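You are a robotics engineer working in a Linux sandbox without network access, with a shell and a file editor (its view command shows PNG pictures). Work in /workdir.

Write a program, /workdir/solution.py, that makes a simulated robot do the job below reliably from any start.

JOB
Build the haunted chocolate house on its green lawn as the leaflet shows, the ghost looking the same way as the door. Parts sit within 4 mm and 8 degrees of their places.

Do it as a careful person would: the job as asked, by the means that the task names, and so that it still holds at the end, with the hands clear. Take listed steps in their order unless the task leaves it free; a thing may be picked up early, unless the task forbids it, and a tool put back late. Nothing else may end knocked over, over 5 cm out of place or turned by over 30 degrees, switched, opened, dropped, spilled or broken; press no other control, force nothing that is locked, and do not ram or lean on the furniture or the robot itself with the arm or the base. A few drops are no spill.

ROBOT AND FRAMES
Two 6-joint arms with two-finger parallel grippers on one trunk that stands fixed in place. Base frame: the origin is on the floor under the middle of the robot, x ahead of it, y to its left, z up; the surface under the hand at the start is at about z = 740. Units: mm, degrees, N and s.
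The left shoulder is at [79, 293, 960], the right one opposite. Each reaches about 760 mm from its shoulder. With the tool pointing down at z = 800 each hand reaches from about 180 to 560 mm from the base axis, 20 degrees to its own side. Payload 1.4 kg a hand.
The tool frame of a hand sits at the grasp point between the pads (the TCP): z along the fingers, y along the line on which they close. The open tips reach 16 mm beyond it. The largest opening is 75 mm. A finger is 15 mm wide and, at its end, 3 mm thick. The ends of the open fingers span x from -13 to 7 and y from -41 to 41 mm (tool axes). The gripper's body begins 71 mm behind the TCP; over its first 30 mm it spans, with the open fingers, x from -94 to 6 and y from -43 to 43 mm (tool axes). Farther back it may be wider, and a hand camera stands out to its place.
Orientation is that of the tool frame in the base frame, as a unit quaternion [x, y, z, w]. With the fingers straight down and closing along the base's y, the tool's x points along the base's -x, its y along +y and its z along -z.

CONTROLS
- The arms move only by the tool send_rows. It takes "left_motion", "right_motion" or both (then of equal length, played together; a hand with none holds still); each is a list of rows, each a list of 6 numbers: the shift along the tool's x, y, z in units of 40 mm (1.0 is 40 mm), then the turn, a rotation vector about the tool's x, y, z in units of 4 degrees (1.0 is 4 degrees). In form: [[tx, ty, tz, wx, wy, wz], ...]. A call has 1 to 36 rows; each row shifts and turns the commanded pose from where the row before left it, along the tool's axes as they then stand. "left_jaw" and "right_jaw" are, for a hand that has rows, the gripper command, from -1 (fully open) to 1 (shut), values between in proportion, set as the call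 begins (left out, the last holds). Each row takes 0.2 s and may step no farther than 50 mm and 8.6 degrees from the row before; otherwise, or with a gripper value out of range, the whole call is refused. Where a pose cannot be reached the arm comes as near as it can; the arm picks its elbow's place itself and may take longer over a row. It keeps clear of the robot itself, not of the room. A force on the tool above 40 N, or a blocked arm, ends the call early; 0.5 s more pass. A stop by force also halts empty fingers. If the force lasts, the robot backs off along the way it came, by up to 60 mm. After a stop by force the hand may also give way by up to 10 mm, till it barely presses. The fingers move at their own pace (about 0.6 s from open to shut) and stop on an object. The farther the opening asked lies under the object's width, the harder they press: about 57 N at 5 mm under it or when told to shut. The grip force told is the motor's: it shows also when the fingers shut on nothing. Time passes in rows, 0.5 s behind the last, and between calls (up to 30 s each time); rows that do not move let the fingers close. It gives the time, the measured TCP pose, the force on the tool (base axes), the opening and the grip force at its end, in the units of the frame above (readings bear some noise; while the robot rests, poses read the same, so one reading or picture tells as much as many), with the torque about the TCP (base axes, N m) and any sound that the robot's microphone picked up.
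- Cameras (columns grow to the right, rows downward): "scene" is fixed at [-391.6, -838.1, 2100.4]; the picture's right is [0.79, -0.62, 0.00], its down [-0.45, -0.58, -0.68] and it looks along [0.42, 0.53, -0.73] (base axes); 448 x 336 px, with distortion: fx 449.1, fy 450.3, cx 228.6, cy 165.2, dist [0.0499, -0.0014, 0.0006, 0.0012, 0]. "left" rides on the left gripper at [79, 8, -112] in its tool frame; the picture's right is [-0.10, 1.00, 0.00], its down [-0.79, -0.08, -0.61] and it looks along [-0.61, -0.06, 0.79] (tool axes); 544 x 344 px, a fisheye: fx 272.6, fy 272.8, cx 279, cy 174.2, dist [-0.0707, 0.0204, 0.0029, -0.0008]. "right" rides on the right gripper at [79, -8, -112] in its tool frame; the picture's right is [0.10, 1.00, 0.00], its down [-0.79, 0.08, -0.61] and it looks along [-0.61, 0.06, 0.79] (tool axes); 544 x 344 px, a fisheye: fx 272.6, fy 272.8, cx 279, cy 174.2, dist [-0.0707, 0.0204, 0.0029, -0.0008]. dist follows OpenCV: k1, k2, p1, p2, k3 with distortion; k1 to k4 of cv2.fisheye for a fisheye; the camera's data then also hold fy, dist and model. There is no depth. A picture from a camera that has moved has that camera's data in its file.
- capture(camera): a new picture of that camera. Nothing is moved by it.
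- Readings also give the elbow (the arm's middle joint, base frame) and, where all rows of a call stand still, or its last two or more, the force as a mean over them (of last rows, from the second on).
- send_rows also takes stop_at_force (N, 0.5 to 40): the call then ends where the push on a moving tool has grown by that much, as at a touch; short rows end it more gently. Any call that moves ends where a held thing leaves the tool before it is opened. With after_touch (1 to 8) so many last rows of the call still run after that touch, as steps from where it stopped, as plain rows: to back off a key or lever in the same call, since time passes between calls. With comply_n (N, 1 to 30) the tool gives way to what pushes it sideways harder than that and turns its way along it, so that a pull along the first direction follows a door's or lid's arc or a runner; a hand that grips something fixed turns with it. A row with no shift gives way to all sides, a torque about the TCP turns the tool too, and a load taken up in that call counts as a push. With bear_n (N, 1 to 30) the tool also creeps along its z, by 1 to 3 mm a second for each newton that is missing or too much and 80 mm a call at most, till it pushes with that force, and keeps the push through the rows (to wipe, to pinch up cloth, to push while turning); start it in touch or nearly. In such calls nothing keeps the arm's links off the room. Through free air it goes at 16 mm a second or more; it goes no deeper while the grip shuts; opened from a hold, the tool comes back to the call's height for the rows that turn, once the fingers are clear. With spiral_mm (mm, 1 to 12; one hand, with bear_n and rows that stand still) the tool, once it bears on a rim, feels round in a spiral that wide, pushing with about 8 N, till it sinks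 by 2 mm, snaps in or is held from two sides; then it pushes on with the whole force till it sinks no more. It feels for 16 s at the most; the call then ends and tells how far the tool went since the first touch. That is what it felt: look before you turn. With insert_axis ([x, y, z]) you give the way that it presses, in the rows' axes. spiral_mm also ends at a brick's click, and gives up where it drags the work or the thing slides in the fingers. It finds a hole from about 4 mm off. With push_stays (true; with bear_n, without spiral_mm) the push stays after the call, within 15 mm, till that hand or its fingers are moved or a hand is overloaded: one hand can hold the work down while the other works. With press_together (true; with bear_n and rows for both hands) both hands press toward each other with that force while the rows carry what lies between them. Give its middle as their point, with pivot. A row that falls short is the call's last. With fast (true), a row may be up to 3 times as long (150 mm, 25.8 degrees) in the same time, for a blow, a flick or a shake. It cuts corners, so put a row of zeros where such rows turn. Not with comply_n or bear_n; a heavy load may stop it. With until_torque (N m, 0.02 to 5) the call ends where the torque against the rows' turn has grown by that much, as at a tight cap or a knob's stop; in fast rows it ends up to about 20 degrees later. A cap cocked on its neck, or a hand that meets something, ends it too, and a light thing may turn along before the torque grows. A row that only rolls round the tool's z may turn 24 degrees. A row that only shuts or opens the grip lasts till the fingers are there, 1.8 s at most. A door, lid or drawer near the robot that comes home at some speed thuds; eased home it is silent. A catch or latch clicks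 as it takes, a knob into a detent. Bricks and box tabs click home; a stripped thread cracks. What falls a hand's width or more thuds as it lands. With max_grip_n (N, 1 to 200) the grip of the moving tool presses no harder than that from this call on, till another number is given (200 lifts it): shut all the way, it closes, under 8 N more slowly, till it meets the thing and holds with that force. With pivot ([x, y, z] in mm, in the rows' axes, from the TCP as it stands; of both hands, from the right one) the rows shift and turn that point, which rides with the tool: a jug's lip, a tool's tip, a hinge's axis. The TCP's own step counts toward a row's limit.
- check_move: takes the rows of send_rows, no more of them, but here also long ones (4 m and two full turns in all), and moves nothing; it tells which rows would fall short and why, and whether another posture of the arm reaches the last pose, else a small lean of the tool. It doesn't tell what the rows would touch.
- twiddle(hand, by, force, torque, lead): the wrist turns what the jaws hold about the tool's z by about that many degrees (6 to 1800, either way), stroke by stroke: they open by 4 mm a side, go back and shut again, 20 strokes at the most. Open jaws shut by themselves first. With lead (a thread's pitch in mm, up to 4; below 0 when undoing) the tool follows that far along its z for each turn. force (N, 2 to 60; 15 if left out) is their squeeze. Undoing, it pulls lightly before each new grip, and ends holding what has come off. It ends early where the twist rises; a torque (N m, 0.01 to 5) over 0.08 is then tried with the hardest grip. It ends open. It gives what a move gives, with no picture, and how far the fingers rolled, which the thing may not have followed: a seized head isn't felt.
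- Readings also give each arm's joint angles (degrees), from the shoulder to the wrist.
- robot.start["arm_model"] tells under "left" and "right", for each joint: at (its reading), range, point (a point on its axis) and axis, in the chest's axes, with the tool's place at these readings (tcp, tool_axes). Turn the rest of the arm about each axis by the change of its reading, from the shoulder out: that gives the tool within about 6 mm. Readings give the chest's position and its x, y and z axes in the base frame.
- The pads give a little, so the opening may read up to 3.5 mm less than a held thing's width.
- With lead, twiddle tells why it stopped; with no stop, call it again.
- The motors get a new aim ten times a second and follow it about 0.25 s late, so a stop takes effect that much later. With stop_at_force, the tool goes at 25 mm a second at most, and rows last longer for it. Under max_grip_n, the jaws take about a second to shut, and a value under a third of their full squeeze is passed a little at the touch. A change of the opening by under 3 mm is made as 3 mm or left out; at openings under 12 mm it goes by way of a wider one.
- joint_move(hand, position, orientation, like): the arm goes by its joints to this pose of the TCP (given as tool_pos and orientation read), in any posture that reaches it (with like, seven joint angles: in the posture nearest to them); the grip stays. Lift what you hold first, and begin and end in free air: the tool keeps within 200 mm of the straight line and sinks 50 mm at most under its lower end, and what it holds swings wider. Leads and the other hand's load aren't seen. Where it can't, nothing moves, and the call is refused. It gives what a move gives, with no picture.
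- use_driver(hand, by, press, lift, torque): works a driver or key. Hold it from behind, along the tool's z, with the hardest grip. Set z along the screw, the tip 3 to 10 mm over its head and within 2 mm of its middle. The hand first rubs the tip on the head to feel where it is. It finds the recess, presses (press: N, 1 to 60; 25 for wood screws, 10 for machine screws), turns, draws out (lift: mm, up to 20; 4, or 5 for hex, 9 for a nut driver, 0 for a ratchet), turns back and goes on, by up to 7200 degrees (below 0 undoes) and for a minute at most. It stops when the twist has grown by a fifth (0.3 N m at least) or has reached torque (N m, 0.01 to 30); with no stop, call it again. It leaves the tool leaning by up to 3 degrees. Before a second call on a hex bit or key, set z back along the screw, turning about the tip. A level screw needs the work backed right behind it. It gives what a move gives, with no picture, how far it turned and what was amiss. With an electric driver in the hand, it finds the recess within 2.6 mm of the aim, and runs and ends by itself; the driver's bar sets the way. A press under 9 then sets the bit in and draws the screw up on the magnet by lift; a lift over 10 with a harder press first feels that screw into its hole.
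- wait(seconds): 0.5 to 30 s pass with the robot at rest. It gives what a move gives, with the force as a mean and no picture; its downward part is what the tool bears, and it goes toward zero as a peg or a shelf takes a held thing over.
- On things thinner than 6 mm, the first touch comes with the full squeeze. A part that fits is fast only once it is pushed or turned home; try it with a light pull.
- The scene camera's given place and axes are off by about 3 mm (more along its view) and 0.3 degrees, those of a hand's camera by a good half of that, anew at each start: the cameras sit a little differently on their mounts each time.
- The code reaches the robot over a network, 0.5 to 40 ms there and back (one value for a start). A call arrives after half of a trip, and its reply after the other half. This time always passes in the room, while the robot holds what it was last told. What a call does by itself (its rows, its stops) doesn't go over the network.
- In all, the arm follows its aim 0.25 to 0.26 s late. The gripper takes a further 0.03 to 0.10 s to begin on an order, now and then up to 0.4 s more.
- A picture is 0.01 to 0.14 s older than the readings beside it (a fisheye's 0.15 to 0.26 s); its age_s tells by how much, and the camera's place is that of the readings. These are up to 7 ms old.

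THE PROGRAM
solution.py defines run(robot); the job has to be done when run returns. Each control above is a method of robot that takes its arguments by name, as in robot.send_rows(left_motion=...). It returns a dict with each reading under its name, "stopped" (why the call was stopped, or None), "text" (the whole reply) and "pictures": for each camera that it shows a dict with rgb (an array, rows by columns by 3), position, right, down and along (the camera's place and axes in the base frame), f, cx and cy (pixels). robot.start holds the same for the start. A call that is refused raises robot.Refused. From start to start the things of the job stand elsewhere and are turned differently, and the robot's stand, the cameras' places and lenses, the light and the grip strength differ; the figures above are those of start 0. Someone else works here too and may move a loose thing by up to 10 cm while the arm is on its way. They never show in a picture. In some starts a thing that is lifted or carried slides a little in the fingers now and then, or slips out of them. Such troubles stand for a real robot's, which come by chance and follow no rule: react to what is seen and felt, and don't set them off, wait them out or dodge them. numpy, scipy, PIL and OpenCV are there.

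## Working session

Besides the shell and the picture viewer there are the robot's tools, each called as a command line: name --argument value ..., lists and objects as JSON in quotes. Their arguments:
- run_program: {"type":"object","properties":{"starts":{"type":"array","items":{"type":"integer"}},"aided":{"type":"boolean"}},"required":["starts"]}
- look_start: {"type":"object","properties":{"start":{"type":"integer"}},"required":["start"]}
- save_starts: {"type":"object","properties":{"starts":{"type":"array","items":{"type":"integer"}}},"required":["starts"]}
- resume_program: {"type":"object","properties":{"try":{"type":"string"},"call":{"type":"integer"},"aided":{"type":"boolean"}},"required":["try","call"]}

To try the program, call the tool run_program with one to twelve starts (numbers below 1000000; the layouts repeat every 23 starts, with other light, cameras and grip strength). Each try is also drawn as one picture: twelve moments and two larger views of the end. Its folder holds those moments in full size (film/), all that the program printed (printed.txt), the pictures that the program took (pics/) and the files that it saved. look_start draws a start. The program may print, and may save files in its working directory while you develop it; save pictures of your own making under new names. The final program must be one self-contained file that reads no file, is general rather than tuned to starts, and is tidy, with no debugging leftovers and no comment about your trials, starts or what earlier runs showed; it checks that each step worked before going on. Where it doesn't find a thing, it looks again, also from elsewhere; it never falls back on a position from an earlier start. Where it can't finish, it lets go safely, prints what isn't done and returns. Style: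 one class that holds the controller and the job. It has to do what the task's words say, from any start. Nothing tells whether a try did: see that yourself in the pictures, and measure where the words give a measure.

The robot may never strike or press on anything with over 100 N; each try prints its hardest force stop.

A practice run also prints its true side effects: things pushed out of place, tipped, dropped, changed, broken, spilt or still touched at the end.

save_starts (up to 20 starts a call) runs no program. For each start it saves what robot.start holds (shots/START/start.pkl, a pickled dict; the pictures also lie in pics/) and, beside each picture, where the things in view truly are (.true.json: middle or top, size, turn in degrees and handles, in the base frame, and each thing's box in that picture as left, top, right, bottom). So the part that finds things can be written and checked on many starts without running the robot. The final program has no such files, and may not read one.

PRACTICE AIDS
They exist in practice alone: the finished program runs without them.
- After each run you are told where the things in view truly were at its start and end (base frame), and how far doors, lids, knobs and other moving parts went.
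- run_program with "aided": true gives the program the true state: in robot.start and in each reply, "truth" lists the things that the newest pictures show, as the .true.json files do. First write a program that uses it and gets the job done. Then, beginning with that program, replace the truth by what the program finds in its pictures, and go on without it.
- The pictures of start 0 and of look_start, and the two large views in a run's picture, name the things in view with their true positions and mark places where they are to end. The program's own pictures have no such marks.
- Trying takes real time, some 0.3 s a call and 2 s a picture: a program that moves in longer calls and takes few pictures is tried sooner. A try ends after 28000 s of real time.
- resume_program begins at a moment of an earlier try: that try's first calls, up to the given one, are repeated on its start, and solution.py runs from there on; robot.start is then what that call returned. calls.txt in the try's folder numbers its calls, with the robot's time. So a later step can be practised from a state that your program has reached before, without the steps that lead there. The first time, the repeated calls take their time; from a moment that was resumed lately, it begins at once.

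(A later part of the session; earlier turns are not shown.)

```bash
cd /workdir && export OMP_NUM_THREADS=1 && cat > a.py <<'EOF'
from lk import *
for st in range(12):
    run=f'019_start{st}';log=pickle.load(open(f'runs/{run}/calls.pkl','rb'));caps=[c for c in log if c[1]=='capture']
    files=sorted(glob.glob(f'runs/{run}/pics/*.json'));files=[f for f in files if 'true' not in f];files=files[len(files)-len(caps):]
    s=pickle.load(open(f'runs/{run}/ck018_survey.pkl','rb'));D={'left':[],'right':[]}
    for c,f in zip(caps,files):
        h=c[2]['camera'];last=[x for x in log if x[0]<c[0] and x[1]!='capture'][-1][3]
        T=shift(*last[h+'_tool_pos']);T[:3,:3]=Rotation.from_quat(last[h+'_orientation']).as_matrix()
        D[h].append(as_step(between(T,Builder.camera_pose(json.load(open(f)))@np.linalg.inv(s['arms'][h].mount))))
    print(st,*[(h[0],np.median(D[h],0).round(2).tolist(),np.std(D[h],0)[:3].round(2).tolist()) for h in D])
EOF
python3 a.py | cut -c1-200; python3 - <<'EOF'
import pickle
s=pickle.load(open('/workdir/shots/9/start.pkl','rb'));p=s['pictures']['left'];print({k:v for k,v in p.items() if k!='rgb'});print(s['left_tool_pos'],s['left_orientation']);print(s['text'][:1500])
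EOF
```

```text
0 ('l', [-1.01, -0.78, -0.25, 0.03, -0.02, 0.06], [1.32, 0.2, 0.37]) ('r', [0.26, -0.19, 0.27, 0.03, -0.03, -0.07], [0.17, 0.19, 0.15])
1 ('l', [0.83, -0.56, 0.09, 0.06, -0.03, 0.02], [0.78, 1.06, 0.33]) ('r', [0.27, 0.06, -0.01, -0.05, -0.02, -0.01], [0.19, 0.27, 0.15])
2 ('l', [-0.26, 2.8, -0.55, -0.01, -0.06, 0.03], [0.66, 1.14, 0.49]) ('r', [-0.3, -0.14, 0.15, -0.01, -0.02, 0.0], [0.08, 0.14, 0.07])
3 ('l', [0.14, 0.37, 0.17, 0.02, -0.03, 0.02], [0.4, 0.93, 0.59]) ('r', [-0.13, 0.0, -0.05, 0.05, 0.03, -0.07], [0.14, 0.15, 0.11])
4 ('l', [0.93, -2.19, -0.05, -0.03, 0.01, 0.08], [1.19, 1.45, 0.26]) ('r', [-0.07, -0.3, 0.26, 0.01, -0.04, -0.01], [0.15, 0.22, 0.19])
5 ('l', [1.33, 2.27, -0.05, 0.07, 0.17, 0.03], [0.42, 1.03, 0.21]) ('r', [0.04, 0.28, 0.06, -0.01, 0.06, -0.02], [0.06, 0.13, 0.07])
6 ('l', [-0.03, -0.03, 0.29, -0.03, -0.01, 0.02], [1.05, 0.74, 0.37]) ('r', [-0.06, 0.52, -0.28, 0.03, -0.15, 0.06], [0.16, 0.21, 0.11])
7 ('l', [-0.75, -2.39, -0.46, -0.03, 0.02, 0.01], [0.35, 0.33, 0.25]) ('r', [-0.05, -0.41, -0.1, 0.13, -0.0, -0.02], [0.08, 0.2, 0.09])
8 ('l', [-0.11, 1.06, -0.05, 0.04, -0.0, -0.05], [0.93, 0.98, 0.59]) ('r', [0.03, 0.23, -0.09, 0.09, -0.02, 0.01], [0.13, 0.15, 0.17])
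9 ('l', [-2.41, -0.11, 0.25, -0.05, -0.02, -0.03], [1.27, 0.77, 0.27]) ('r', [-0.13, 0.14, 0.14, -0.08, -0.03, 0.01], [0.08, 0.18, 0.06])
10 ('l', [0.5, -0.45, -0.05, 0.04, -0.05, 0.06], [0.88, 1.01, 0.32]) ('r', [0.31, 0.07, -0.28, -0.06, -0.06, -0.02], [0.18, 0.17, 0.15])
11 ('l', [-1.6, -0.18, -0.06, 0.03, -0.03, -0.06], [1.28, 1.66, 0.35]) ('r', [-0.1, -0.1, 0.06, -0.04, 0.06, 0.04], [0.23, 0.29, 0.17])
{'position': array([ 218.9,  155.5, 1127.3]), 'right': array([0.0985, 0.9951, 0.0016]), 'down': array([ 0.7853, -0.0787,  0.6141]), 'along': array([ 0.6112, -0.0592, -0.7892]), 'f': 272.6, 'cx': 279.0, 'cy': 174.2, 'fy': 272.8, 'dist': array([-0.0707,  0.0204,  0.0029, -0.0008]), 'model': 'fisheye', 'age_s': 0.211}
[299.4, 149.0, 1014.3] [0.001, 1.0, 0.001, 0.001]
t: 0.0
left_tool_pos: [299.4, 149.0, 1014.3]
left_orientation: [0.001, 1.0, 0.001, 0.001]
left_contact_force: [-0.1, 0.0, -0.6]
left_wrist_torque: [0.01, -0.03, -0.02]
left_finger_gap: 75.0
left_grip_force: 0.1
left_joint angles: [28.1, 11.2, 0.0, 84.4, 84.3, 90.2, 28.0]
left_elbow: [123.1, 266.0, 1219.0]
right_tool_pos: [356.0, -171.5, 957.6]
right_orientation: [-0.001, 1.0, 0.003, 0.002]
right_contact_force: [-0.4, 0.1, -0.7]
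right_wrist_torque: [-0.03, 0.02, 0.0]
right_finger_gap: 75.0
right_grip_force: 0.2
right_joint angles: [20.6, 20.0, 0.0, 86.0, 73.7, 89.8, 20.5]
right_elbow: [163.1, -261.1, 1207.8]
chest position: [0.0, -0.1, 959.9]
chest axes: [[1.0, -0.0002, 0.0], [0.0002, 1.0, 0.0], [0.0, 0.0, 1.0]]
```

```bash
cd /workdir; wc -l src/*; cat src/p1*
```

```text
  163 src/dev.py
  450 src/p1.py
  512 src/p2.py
  350 src/p3.py
  378 src/p4.py
 1853 total
"""Builds the haunted chocolate house on its lawn.

The hand cameras match outlines of the parts' models to their pictures. One Kalman filter
keeps the places of all things together with the errors of both arms, so that a held part
and its hole are known relative to each other. Units: mm, degrees, N.
"""
import itertools
from types import SimpleNamespace as Record

import cv2
import numpy as np
from scipy import ndimage
from scipy.interpolate import BPoly
from scipy.spatial import ConvexHull
from scipy.spatial.transform import Rotation

# ---------------------------------------------------------------- poses

X, Y, Z = range(3)
TABLE, OPEN = 740.0, 75.0
DOWN = np.diag([-1.0, 1.0, -1.0, 1.0])


def turn(axis, degrees):
    angle = np.radians(degrees)
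    pose = np.tile(np.eye(4), np.shape(angle) + (1, 1))
    i, j = (axis + 1) % 3, (axis + 2) % 3
    pose[..., i, i] = pose[..., j, j] = np.cos(angle)
    pose[..., j, i] = np.sin(angle)
    pose[..., i, j] = -np.sin(angle)
    return pose


def shift(x=0.0, y=0.0, z=0.0):
    pose = np.eye(4)
    pose[:3, 3] = x, y, z
    return pose


def as_pose(step):
    """The pose made by a shift and a rotation vector (six numbers)."""
    pose = shift(*step[:3])
    pose[:3, :3] = Rotation.from_rotvec(step[3:], degrees=True).as_matrix()
    return pose


def as_step(pose):
    return np.r_[pose[:3, 3], Rotation.from_matrix(pose[:3, :3]).as_rotvec(degrees=True)]


def between(start, end):
    """The end pose in the start pose's frame."""
    return np.linalg.inv(start) @ end


def apply(pose, points):
    return points @ np.swapaxes(pose[..., :3, :3], -1, -2) + pose[..., None, :3, 3]


def adjoint(pose):
    """Carries a small step from a pose's own frame into the frame that it is given in."""
    matrix = np.zeros((6, 6))
    matrix[:3, :3] = matrix[3:, 3:] = pose[:3, :3]
    matrix[:3, 3:] = np.radians(np.cross(pose[:3, 3], pose[:3, :3].T).T)
    return matrix


def length(vectors):
    return np.linalg.norm(vectors, axis=-1)


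def unit(vectors):
    return vectors / (length(vectors)[..., None] + 1e-12)


# ---------------------------------------------------------------- arms

SIDE = {'left': 1.0, 'right': -1.0}
OTHER = {'left': 'right', 'right': 'left'}
LOWER = np.array([-148.0, -88.0, 24.0, -88.0, 2.0, -118.0])
UPPER = np.array([173.0, 118.0, 175.0, 88.0, 178.0, 118.0])
JOINT_AXES = (Z, Y, Y, Y, X, Z)
UPPER_ARM, FOREARM, WRIST = 264.0, (245.0, 60.0), 74.0
WRIST_TO_TOOL = shift(-44.0, 0.0, -166.3) @ DOWN


def joint_signs(hand):
    return np.array([-SIDE[hand], 1, 1, 1, SIDE[hand], SIDE[hand]])


def arm_frames(hand, joints):
    """The frames of the six joints and of the tool."""
    angles = (np.asarray(joints) - [0, 0, 90, 90, 90, 0]) * joint_signs(hand)
    links = (shift(60, 300 * SIDE[hand], 960), shift(20), shift(z=UPPER_ARM),
             shift(FOREARM[0], 0, FOREARM[1]), shift(z=-WRIST), np.eye(4))
    frames = [np.eye(4)]
    for k, (link, axis) in enumerate(zip(links, JOINT_AXES)):
        frames.append(frames[-1] @ link @ turn(axis, angles[..., k]))
    return frames[1:] + [frames[-1] @ WRIST_TO_TOOL]


def arm_joints(hand, tool):
    """The joint angles for tool poses, elbow up; NaN beyond reach."""
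    side = SIDE[hand]
    wrist = tool @ np.linalg.inv(WRIST_TO_TOOL)
    x, y, z = np.moveaxis(wrist[..., :3, 3] - [60, 300 * side, 960], -1, 0)
    heading = np.degrees(np.arctan2(y, x))
    local = turn(Z, -heading) @ wrist
    swing = np.degrees(np.arcsin(np.clip(-local[..., 1, 2], -1, 1)))
    pitch = np.arctan2(local[..., 0, 2], local[..., 2, 2])
    roll = np.degrees(np.arctan2(local[..., 1, 0], local[..., 1, 1]))
    out, up = np.hypot(x, y) - 20 + WRIST * np.sin(pitch), z + WRIST * np.cos(pitch)
    a, b, c = UPPER_ARM, np.hypot(*FOREARM), np.hypot(out, up)
    with np.errstate(invalid='ignore'):
        shoulder = np.degrees(np.arctan2(out, up) - np.arccos((a * a + c * c - b * b) / (2 * a * c)))
        elbow = np.degrees(np.arccos((c * c - a * a - b * b) / (2 * a * b)) + np.arctan2(*FOREARM[::-1]))
    return np.stack([-side * heading, shoulder, elbow, np.degrees(pitch) - shoulder - elbow + 180,
                     90 + side * swing, side * roll], -1)


def joint_room(joints):
    """Degrees left to the nearest joint limit; negative beyond reach. A stretched arm bends its wrist less far."""
    wrist = 74 + 0.21 * joints[..., 2] - joints[..., 3]
    return np.nan_to_num(np.minimum(np.minimum(joints - LOWER, UPPER - joints).min(-1), wrist), nan=-99.0)


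# ---------------------------------------------------------------- pictures

# A shade is a brightness, red over green and blue over green, as logarithms less the table's.
# Each colour runs from its shade in the dark to its shade in the light, with a spread about that line.
COLOURS = {
    'table': ((-0.70, 0.04, -0.03), (0.08, -0.01, 0.01), (0.12, 0.025, 0.04)),
    'wood': ((-1.05, 0.14, -0.15), (-0.15, 0.05, 0.04), (0.15, 0.03, 0.06)),
    'green': ((-1.25, -0.70, -0.20), (-0.40, -0.60, 0.02), (0.17, 0.075, 0.06)),
    'moss': ((-1.90, -0.65, -0.25), (-1.20, -0.72, -0.20), (0.25, 0.14, 0.14)),
    'hole': ((-1.65, -0.62, -0.16), (-0.55, -0.16, 0.27), (0.42, 0.10, 0.09)),
    'grey': ((-1.40, 0.05, -0.04), (-0.10, -0.21, 0.33), (0.36, 0.045, 0.055)),
    'brown': ((-1.90, 0.30, -0.25), (-0.70, 0.06, 0.20), (0.22, 0.07, 0.13)),
    'yellow': ((-1.60, 0.18, -1.00), (-0.55, 0.06, -1.05), (0.20, 0.06, 0.24)),
    'orange': ((-1.30, 0.56, -1.05), (-0.18, 0.36, -0.22), (0.18, 0.05, 0.15)),
    'purple': ((-0.92, 0.23, 0.88), (-0.22, 0.02, 0.70), (0.20, 0.06, 0.16)),
    'cream': ((-0.55, -0.01, 0.03), (0.32, -0.14, 0.23), (0.14, 0.025, 0.035)),
    'paper': ((-0.15, -0.15, 0.27), (0.35, -0.17, 0.30), (0.12, 0.025, 0.035)),
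    'black': ((-1.70, -0.08, 0.18), (-0.85, -0.16, 0.31), (0.20, 0.045, 0.08)),
}
COLOUR = {name: index for index, name in enumerate(COLOURS)}
DARK, LIGHT, BLUR = np.array(list(COLOURS.values()), np.float32).transpose(1, 0, 2)
COLOUR_VOLUME = BLUR.prod(1) * (1 + length((LIGHT - DARK) / BLUR) / 2.5)
TO_SHADES = np.array([[1 / 3, 1, 0], [1 / 3, -1, -1], [1 / 3, 0, 1]], np.float32)
LAWN_TINT = np.array([0, -0.22, -0.03], np.float32)
CONTRAST = np.array([0.25, 0.07, 0.10], np.float32)


def shades(rgb):
    return np.log(rgb + 6.0) @ TO_SHADES


def likeness(shade, colour):
    """From 1 for a colour's own shades down to 0 far from them."""
    offset, run = (shade - DARK[colour]) / BLUR[colour], (LIGHT[colour] - DARK[colour]) / BLUR[colour]
    share = (np.einsum('...k,...k', offset, run) / (run * run).sum(-1)).clip(0, 1)
    offset = offset - share[..., None] * run
    return 1 / (1 + np.einsum('...k,...k', offset, offset) / 12)


def bend(lens, angle):
    k, square = lens['dist'], angle * angle
    return 1 + square * (k[0] + square * (k[1] + square * (k[2] + square * k[3])))


def to_pixels(lens, points):
    radius = np.hypot(points[..., 0], points[..., 1]) + 1e-9
    angle = np.minimum(np.arctan2(radius, points[..., 2]), 1.6)
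    scale = (angle * bend(lens, angle) / radius)[..., None]
    return points[..., :2] * scale * (lens['f'], lens['fy']) + (lens['cx'], lens['cy'])


def to_rays(lens, pixels):
    flat = (pixels - (lens['cx'], lens['cy'])) / (lens['f'], lens['fy'])
    angle = radius = length(flat)
    for _ in range(4):
        angle = radius / bend(lens, angle)
    return np.concatenate([unit(flat) * np.sin(angle)[..., None], np.cos(angle)[..., None]], -1)


def sample(image, pixels):
    """An image's values at a table of pixels."""
    return cv2.remap(image, pixels.astype(np.float32), None, cv2.INTER_LINEAR, borderMode=cv2.BORDER_REPLICATE)


# ---------------------------------------------------------------- models of the things

def box(xs, ys, zs):
    return np.array(list(itertools.product(xs, ys, zs)), float)


def plate(outline, front=-4.0, back=4.0, x=0.0):
    """An upright plate from the right half of its outline (x, z)."""
    return np.array([(x + side * u, y, z) for u, z in outline for side in (-1, 1) for y in (front, back)], float)


def lathe(profile, x=0.0, y=0.0, sides=20):
    """A round body from its profile (radius, z)."""
    angles = np.arange(sides) * 2 * np.pi / sides
    grow = 1 + (np.pi / sides) ** 2 / 3
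    return np.array([(x + r * grow * np.cos(a), y + r * grow * np.sin(a), z) for r, z in profile for a in angles])


def arc(radius, z, angles=(0, 22.5, 45, 67.5, 90), height=None):
    return [(radius * np.cos(a), z + (height or radius) * np.sin(a)) for a in np.radians(angles)]


def model(*bodies, marks=()):
    """Joins convex bodies and flat marks on them, each given as (corners, colour)."""
    planes, firsts, edges, faces, owners = [], [], [], [], []
    pieces = list(bodies) + list(marks)
    for index, (corners, _) in enumerate(pieces):
        hull = ConvexHull(corners)
        own, face = np.unique(np.round(hull.equations, 5), axis=0, return_inverse=True)
        face = face.ravel() + len(planes)
        firsts.append(len(planes))
        planes.extend(own)
        for i, k in itertools.product(range(len(face)), range(3)):
            if face[i] < face[hull.neighbors[i, k]]:
                edges.append(corners[np.delete(hull.simplices[i], k)])
                faces.append((face[i], face[hull.neighbors[i, k]]))
                owners.append(index)
    corners = np.vstack([corners for corners, _ in bodies])
    middle = (corners.min(0) + corners.max(0)) / 2
    planes, edges, faces = np.array(planes), np.array(edges), np.array(faces)
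    across = length(np.abs(edges[:, 1] - edges[:, 0]) - [0, 8, 0]) < 0.01
    centred = np.c_[planes[:, :3], planes @ np.r_[middle, 1]].astype(np.float32)
    return Record(walls=np.split(centred, firsts[1:])[:len(bodies)], half=(corners.max(0) - middle).astype(np.float32),
                  planes=planes, firsts=firsts, edges=edges, faces=faces, owners=np.array(owners),
                  sharp=across & (planes[faces, :3].prod(1).sum(1) < 0.85), thin=np.ptp(corners, axis=0).argmin(),
                  colours=np.array([COLOUR[colour] for _, colour in pieces]), bodies=len(bodies), pieces=pieces,
                  corners=corners, middle=middle, radius=length(corners - middle).max())


def slot(x, y, size_x, size_y, top):
    return box((x - size_x / 2, x + size_x / 2), (y - size_y / 2, y + size_y / 2), (top - 0.1, top + 0.02)), 'hole'


def socket(x, y, radius):
    return lathe([(radius, 15.9), (radius, 16.02)], x, y), 'hole'


def window(x, sill, top):
    return plate([(9.2, sill)] + arc(9.2, top - 9), -4.9, 4.9, x), 'yellow'


def gripper_bodies(gap, grow=0.0):
    """The gripper's body and its fingers in the tool frame, the two tips last, grown on their outer sides."""
    sections = ((-68, -92, 12, 24), (-45, -50, 11, 17), (-15, -27, 9, 6), (16 + grow, -8, 7, 3))
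    bodies = [box((-94, 6 + 4 * grow), (-43 - grow, 43 + grow), (-100, -70 + 3 * grow))]
    for pair, side in itertools.product(zip(sections, sections[1:]), (-1, 1)):
        bodies.append(np.vstack([box((back, front + grow), side * (gap / 2 + np.array([0, thick + grow])), [z])
                                 for z, back, front, thick in pair]))
    return bodies


def dark(bodies):
    return model(*[(body, 'black') for body in bodies])


def tab(half_width, colour='brown'):
    return plate([(half_width, 0), (half_width, 10)]), colour


def peg(radius, colour, height=10.0):
    return lathe([(radius, 0), (radius, height)]), colour


def roof_slope(side):
    outline = [(0, 58.7), (0, 65.5), (68, 3.7), (64.6, 0)]
    return np.array([(side * x, y, z) for x, z in outline for y in (-56, 56)], float), 'purple'


GABLE = (plate([(55, 9.5), (55, 68), (0, 118)]), 'brown'), tab(40)
MODELS = {
    'lawn': model(
        (box((-140, 140), (-100, 100), (0, 6)), 'grey'), (box((-125, 125), (-85, 85), (6, 15.98)), 'moss'),
        marks=[(box((-125, 125), (-85, 85), (15.9, 16)), 'green'),
               slot(-25, 63, 81, 9, 16), slot(-25, -19, 81, 9, 16), slot(-76, 22, 9, 53, 16), slot(26, 22, 9, 53, 16),
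               slot(-96, -60, 27, 9, 16), slot(-54, -60, 27, 9, 16),
               socket(88, -48, 14.5), socket(28, -56, 11.5), socket(80, 32, 20.5)]),
    'block': model((box((-65, 65), (-115, 115), (0, 18)), 'wood')),
    'leaflet': model((np.vstack([plate([(210, 0)], -96.5, -94), plate([(210, 265)], 94, 96.5)]), 'paper')),
    'side wall': model((plate([(36, 9.5), (36, 64)]), 'brown'), tab(26),
                       marks=[window(-16, 25, 52), window(16, 25, 52)]),
    'moon gable': model(*GABLE, marks=[(plate(arc(20, 64, range(-90, 91, 18)), -4.6, 4.6), 'cream')]),
    'door gable': model(*GABLE, marks=[window(-35.5, 31, 56), window(35.5, 31, 56), window(0, 69, 92),
                                       (plate([(14, 11)] + arc(14, 38), -6.6, -4), 'orange')]),
    'tombstone': model((plate([(15, 9.5)] + arc(15, 29)), 'grey'), tab(13, 'grey')),
    'roof': model(roof_slope(-1), roof_slope(1), (box((-9.6, 9.6), (-9.6, 9.6), (59, 91.8)), 'brown')),
    'tower': model((lathe([(19.9, 0), (19.9, 118)]), 'brown')),
    'spire': model((lathe([(22.8, 9), (22.8, 19), (1.6, 64.5)]), 'purple'), peg(13.5, 'purple', 9)),
    'ghost': model((lathe([(16.8, 9.5), (15, 20)]), 'cream'),
                   (lathe([(15, 20)] + arc(13.6, 43, height=15)), 'cream'), peg(14, 'cream')),
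    'pumpkin': model((lathe(arc(19.5, 25, range(-60, 61, 20), height=17.3)), 'orange'), peg(11, 'orange'),
                     (lathe([(2.5, 39), (2.5, 46)], sides=8), 'green')),
    'fingertips': dark([tip - [0.7, 0, 1.5] for tip in gripper_bodies(OPEN)[-2:]]),
}


def first_hits(shape, pose, rays):
    """How far rays from the origin run till they meet a model at a pose, and the piece that they meet."""
    depth, piece = np.full(len(rays), np.inf), np.zeros(len(rays), int)
    middle = apply(pose, shape.middle)[0]
    near = np.flatnonzero(length(middle - np.maximum(rays @ middle, 0)[:, None] * rays) < shape.radius + 1)
    if len(near):
        normals = shape.planes[:, :3] @ pose[:3, :3].T
        rate = rays[near] @ normals.T + 1e-12
        reach = (normals @ pose[:3, 3] - shape.planes[:, 3]) / rate
        enter = np.maximum.reduceat(np.where(rate < 0, reach, 0.0), shape.firsts, axis=1)
        leave = np.minimum.reduceat(np.where(rate > 0, reach, np.inf), shape.firsts, axis=1)
        enter[enter >= leave] = np.inf
        depth[near], piece[near] = enter.min(1), enter.argmin(1)
    return depth, piece


def contour(shape, pose, lens, spacing=4.0):
    """Points on the outlines of a model's pieces and on a plate's corners, with their pixels and outward normals."""
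    eye = np.linalg.inv(pose)[:, 3]
    sight = unit(eye[:3] - shape.edges.mean(1))
    slant = (shape.planes[shape.faces, :3] * sight[:, None]).sum(-1)
    crease = shape.sharp & (slant > 0.08).all(1)
    glancing = ((np.abs(shape.planes[shape.faces, Y]) > 0.999) & (slant > 0.01) & (slant < 0.14)).any(1)
    glancing |= (shape.owners >= shape.bodies) & (np.abs(sight[:, shape.thin]) < 0.25)
    shown = np.flatnonzero(((slant.prod(1) < 0) | crease) & ~glancing)
    ends = to_pixels(lens, apply(pose, shape.edges[shown]))
    counts = np.minimum(length(ends[:, 1] - ends[:, 0]) / spacing * np.where(shape.sharp[shown], 2, 1), 60)
    counts = np.diff(np.floor(np.r_[0.5, 0.5 + np.cumsum(counts)])).astype(int)
    edge = np.repeat(shown, counts)
    share = (np.arange(len(edge)) - np.repeat(np.cumsum(counts) - counts, counts) + 0.5) / np.repeat(counts, counts)
    share = np.where(shape.sharp[edge], 0.12 + 0.76 * share, share)
    along = shape.edges[edge, 1] - shape.edges[edge, 0]
    points = shape.edges[edge, 0] + share[:, None] * along
    outward = unit(shape.planes[shape.faces[edge], :3].sum(1))
    pixels, ahead, outside = to_pixels(lens, apply(pose, np.stack([points, points + 0.05 * unit(along),
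                                                                   points + 0.05 * outward])))
    normals = unit(ahead - pixels)[:, ::-1] * [1, -1]
    normals *= np.where(((outside - pixels) * normals).sum(1) < 0, -1, 1)[:, None]
    return points, pixels, normals, shape.owners[edge], crease[edge]


def pixel_rates(lens, pose, points):
    """How the points' pixels move with a small step of their frame: points by 2 by 6."""
    moved = np.stack([pose @ as_pose(step) for step in 0.02 * np.eye(6)])
    return (to_pixels(lens, apply(moved, points)) - to_pixels(lens, apply(pose, points))).transpose(1, 2, 0) / 0.02


def find_edges(view, pixels, normals, inner, outer, reach):
    """Searches along the normals for the step from the inner to the outer colour (-1: any other).

    Returns how far out it lies and how well it shows, from 0 to 1.
    """
    offsets = np.arange(-reach - 2, reach + 2.1, 0.5)
    line = pixels[:, None] + offsets[:, None] * normals[:, None]
    across = (normals[:, ::-1] * [1, -1])[:, None]
    rgb = sum(sample(view.rgb, line + side * across) for side in (-1, 0, 1)) / 3
    shade = shades(rgb) - view.table
    inside, outside = shade[:, :-8], shade[:, 8:]
    step = (shade[:, 2:-6] - shade[:, 6:-2]) / CONTRAST
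    fits_inside = np.maximum(*(likeness(inside - tint, inner[:, None]) for tint in (0, LAWN_TINT))) ** 2
    fits_outside = np.where(outer[:, None] >= 0, likeness(outside, outer[:, None]) ** 2,
                            1 - 0.8 * likeness(outside, inner[:, None]) ** 3)
    strength = np.maximum((step * unit((inside - outside) / CONTRAST)).sum(-1), 0)
    peak = np.zeros(strength.shape, bool)
    peak[:, 1:-1] = (strength[:, 1:-1] >= strength[:, :-2]) & (strength[:, 1:-1] > strength[:, 2:])
    quality = peak * fits_inside * fits_outside * strength ** 2 / (strength ** 2 + 1.0)
    best = (quality * np.exp(-0.4 * (offsets[4:-4] / reach) ** 2)).argmax(1)
    rows = np.arange(len(best))
    window = rgb[rows[:, None], best[:, None] + np.arange(9)]
    direction = (step[rows, best] / CONTRAST) @ TO_SHADES.T / (window.mean(1) + 6)
    slope = np.maximum(-np.diff((window * direction[:, None]).sum(-1)), 0) ** 2 + 1e-12
    return offsets[best + 4] + slope @ np.arange(-1.75, 2, 0.5) / slope.sum(1), quality[rows, best]


# ---------------------------------------------------------------- clearances

def skin(corners, spacing):
    """Points all over a convex body, on its edges first."""
    shape = dark([corners])
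    points = [np.linspace(a, b, int(2 * length(b - a) / spacing) + 2) for a, b in shape.edges]
    for a, b, c in corners[ConvexHull(corners).simplices]:
        count = int(2 * max(length(b - a), length(c - a)) / spacing) + 1
        points.append(a + np.array([(i, j) for i in range(count) for j in range(count - i)]) @ [b - a, c - a] / count)
    points = np.vstack(points)
    return np.vstack([corners, points[np.unique(points // spacing, axis=0, return_index=True)[1]]])


def hand_balls():
    """Balls that cover the shut hand: middle, radius, and which way each goes as the fingers open."""
    balls = [(-44, 0, z, 30, 0) for z in (-120, -150, -180)] + [(x, 0, -130, 12, 0) for x in (0, 20, 40, 60)]
    balls += [(*corner, 11, 0) for corner in box((80, 96), (-13, 13), (-132, -116))]
    for index, body in enumerate(gripper_bodies(0.0)):
        side = np.sign(body[:, 1].mean()) if index else 0
        balls += [(*point, 0, side) for point in skin(body, 7 if body[:, 2].max() > 0 else 12)]
    return np.array(balls)


HAND = hand_balls()
HAND_BACK = HAND[HAND[:, 3] > 0]
SKINS = {kind: np.vstack([skin(corners, 10) for corners, _ in shape.pieces[:shape.bodies]])
         for kind, shape in MODELS.items() if kind != 'leaflet'}
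ROBOT_SLAB = dark([box((-80, 165), (-440, 440), (795, 868))])
LEAFLET_SPACE = dark([np.vstack([plate([(250, 0)], -100, 130), plate([(250, 270)], 92, 130)])])
UNSEEN_SPACE = dark([box((150, 900), (-700, 800), (TABLE, 875))])
UNSEEN_LEAFLET = dark([box((640, 1000), (-700, 800), (TABLE, 1010))])
WORK_AREA = (170, 800), (-520, 640)
FAR, NO_LOAD = 70.0, np.zeros((0, 3))


def distances(obstacles, points):
    """How far points lie from the nearest obstacle (a model with its pose), up to FAR."""
    columns = np.ascontiguousarray(points.reshape(-1, 3).T, np.float32)
    nearest = np.full(columns.shape[1], FAR, np.float32)
    low, high = columns.min(1), columns.max(1)
    for shape, pose in obstacles:
        middle = apply(pose, shape.middle)[0]
        if length(middle - middle.clip(low, high)) < shape.radius + FAR:
            local = pose[:3, :3].T.astype(np.float32) @ (columns - middle[:, None].astype(np.float32))
            near = np.flatnonzero((np.abs(local) < shape.half[:, None] + FAR).all(0))
            local = local[:, near]
            for planes in shape.walls:
                nearest[near] = np.minimum(nearest[near], (planes[:, :3] @ local + planes[:, 3:]).max(0))
    return nearest.reshape(points.shape[:-1])


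def hand_room(tools, gap, obstacles, load=NO_LOAD):
    """The room that the table and the obstacles leave about a hand and its load at each of these poses."""
    points = apply(tools, np.vstack([HAND[:, :3] + HAND[:, 4:] * [0, gap / 2, 0], load]))
    room = np.minimum(distances(obstacles, points), points[..., 2] - TABLE)
    return (room - np.r_[HAND[:, 3], np.zeros(len(load))]).min(-1)


def rim(shape):
    """Points about 15 mm apart round a model's foot."""
    x, y, _ = shape.corners.max(0)
    corners = np.array([(x, y, 0), (-x, y, 0), (-x, -y, 0), (x, -y, 0), (x, y, 0)])
    return np.vstack([np.linspace(a, b, int(length(b - a) / 15) + 2)[1:] for a, b in zip(corners, corners[1:])])


def table_room(obstacles, points):
    """How far points on the table lie from what stands on it, and from the edge of the work area."""
    (near, far), (right, left) = WORK_AREA
    grid = np.stack(np.meshgrid(np.arange(near, far, 4.0), np.arange(right, left, 4.0), TABLE + np.array([3, 16])), -1)
    room = np.pad(distances(obstacles, grid).min(-1), 1, constant_values=-FAR).astype(np.float32)
    return sample(room, (points[..., :2] - (near, right)) / 4 + 1)
```

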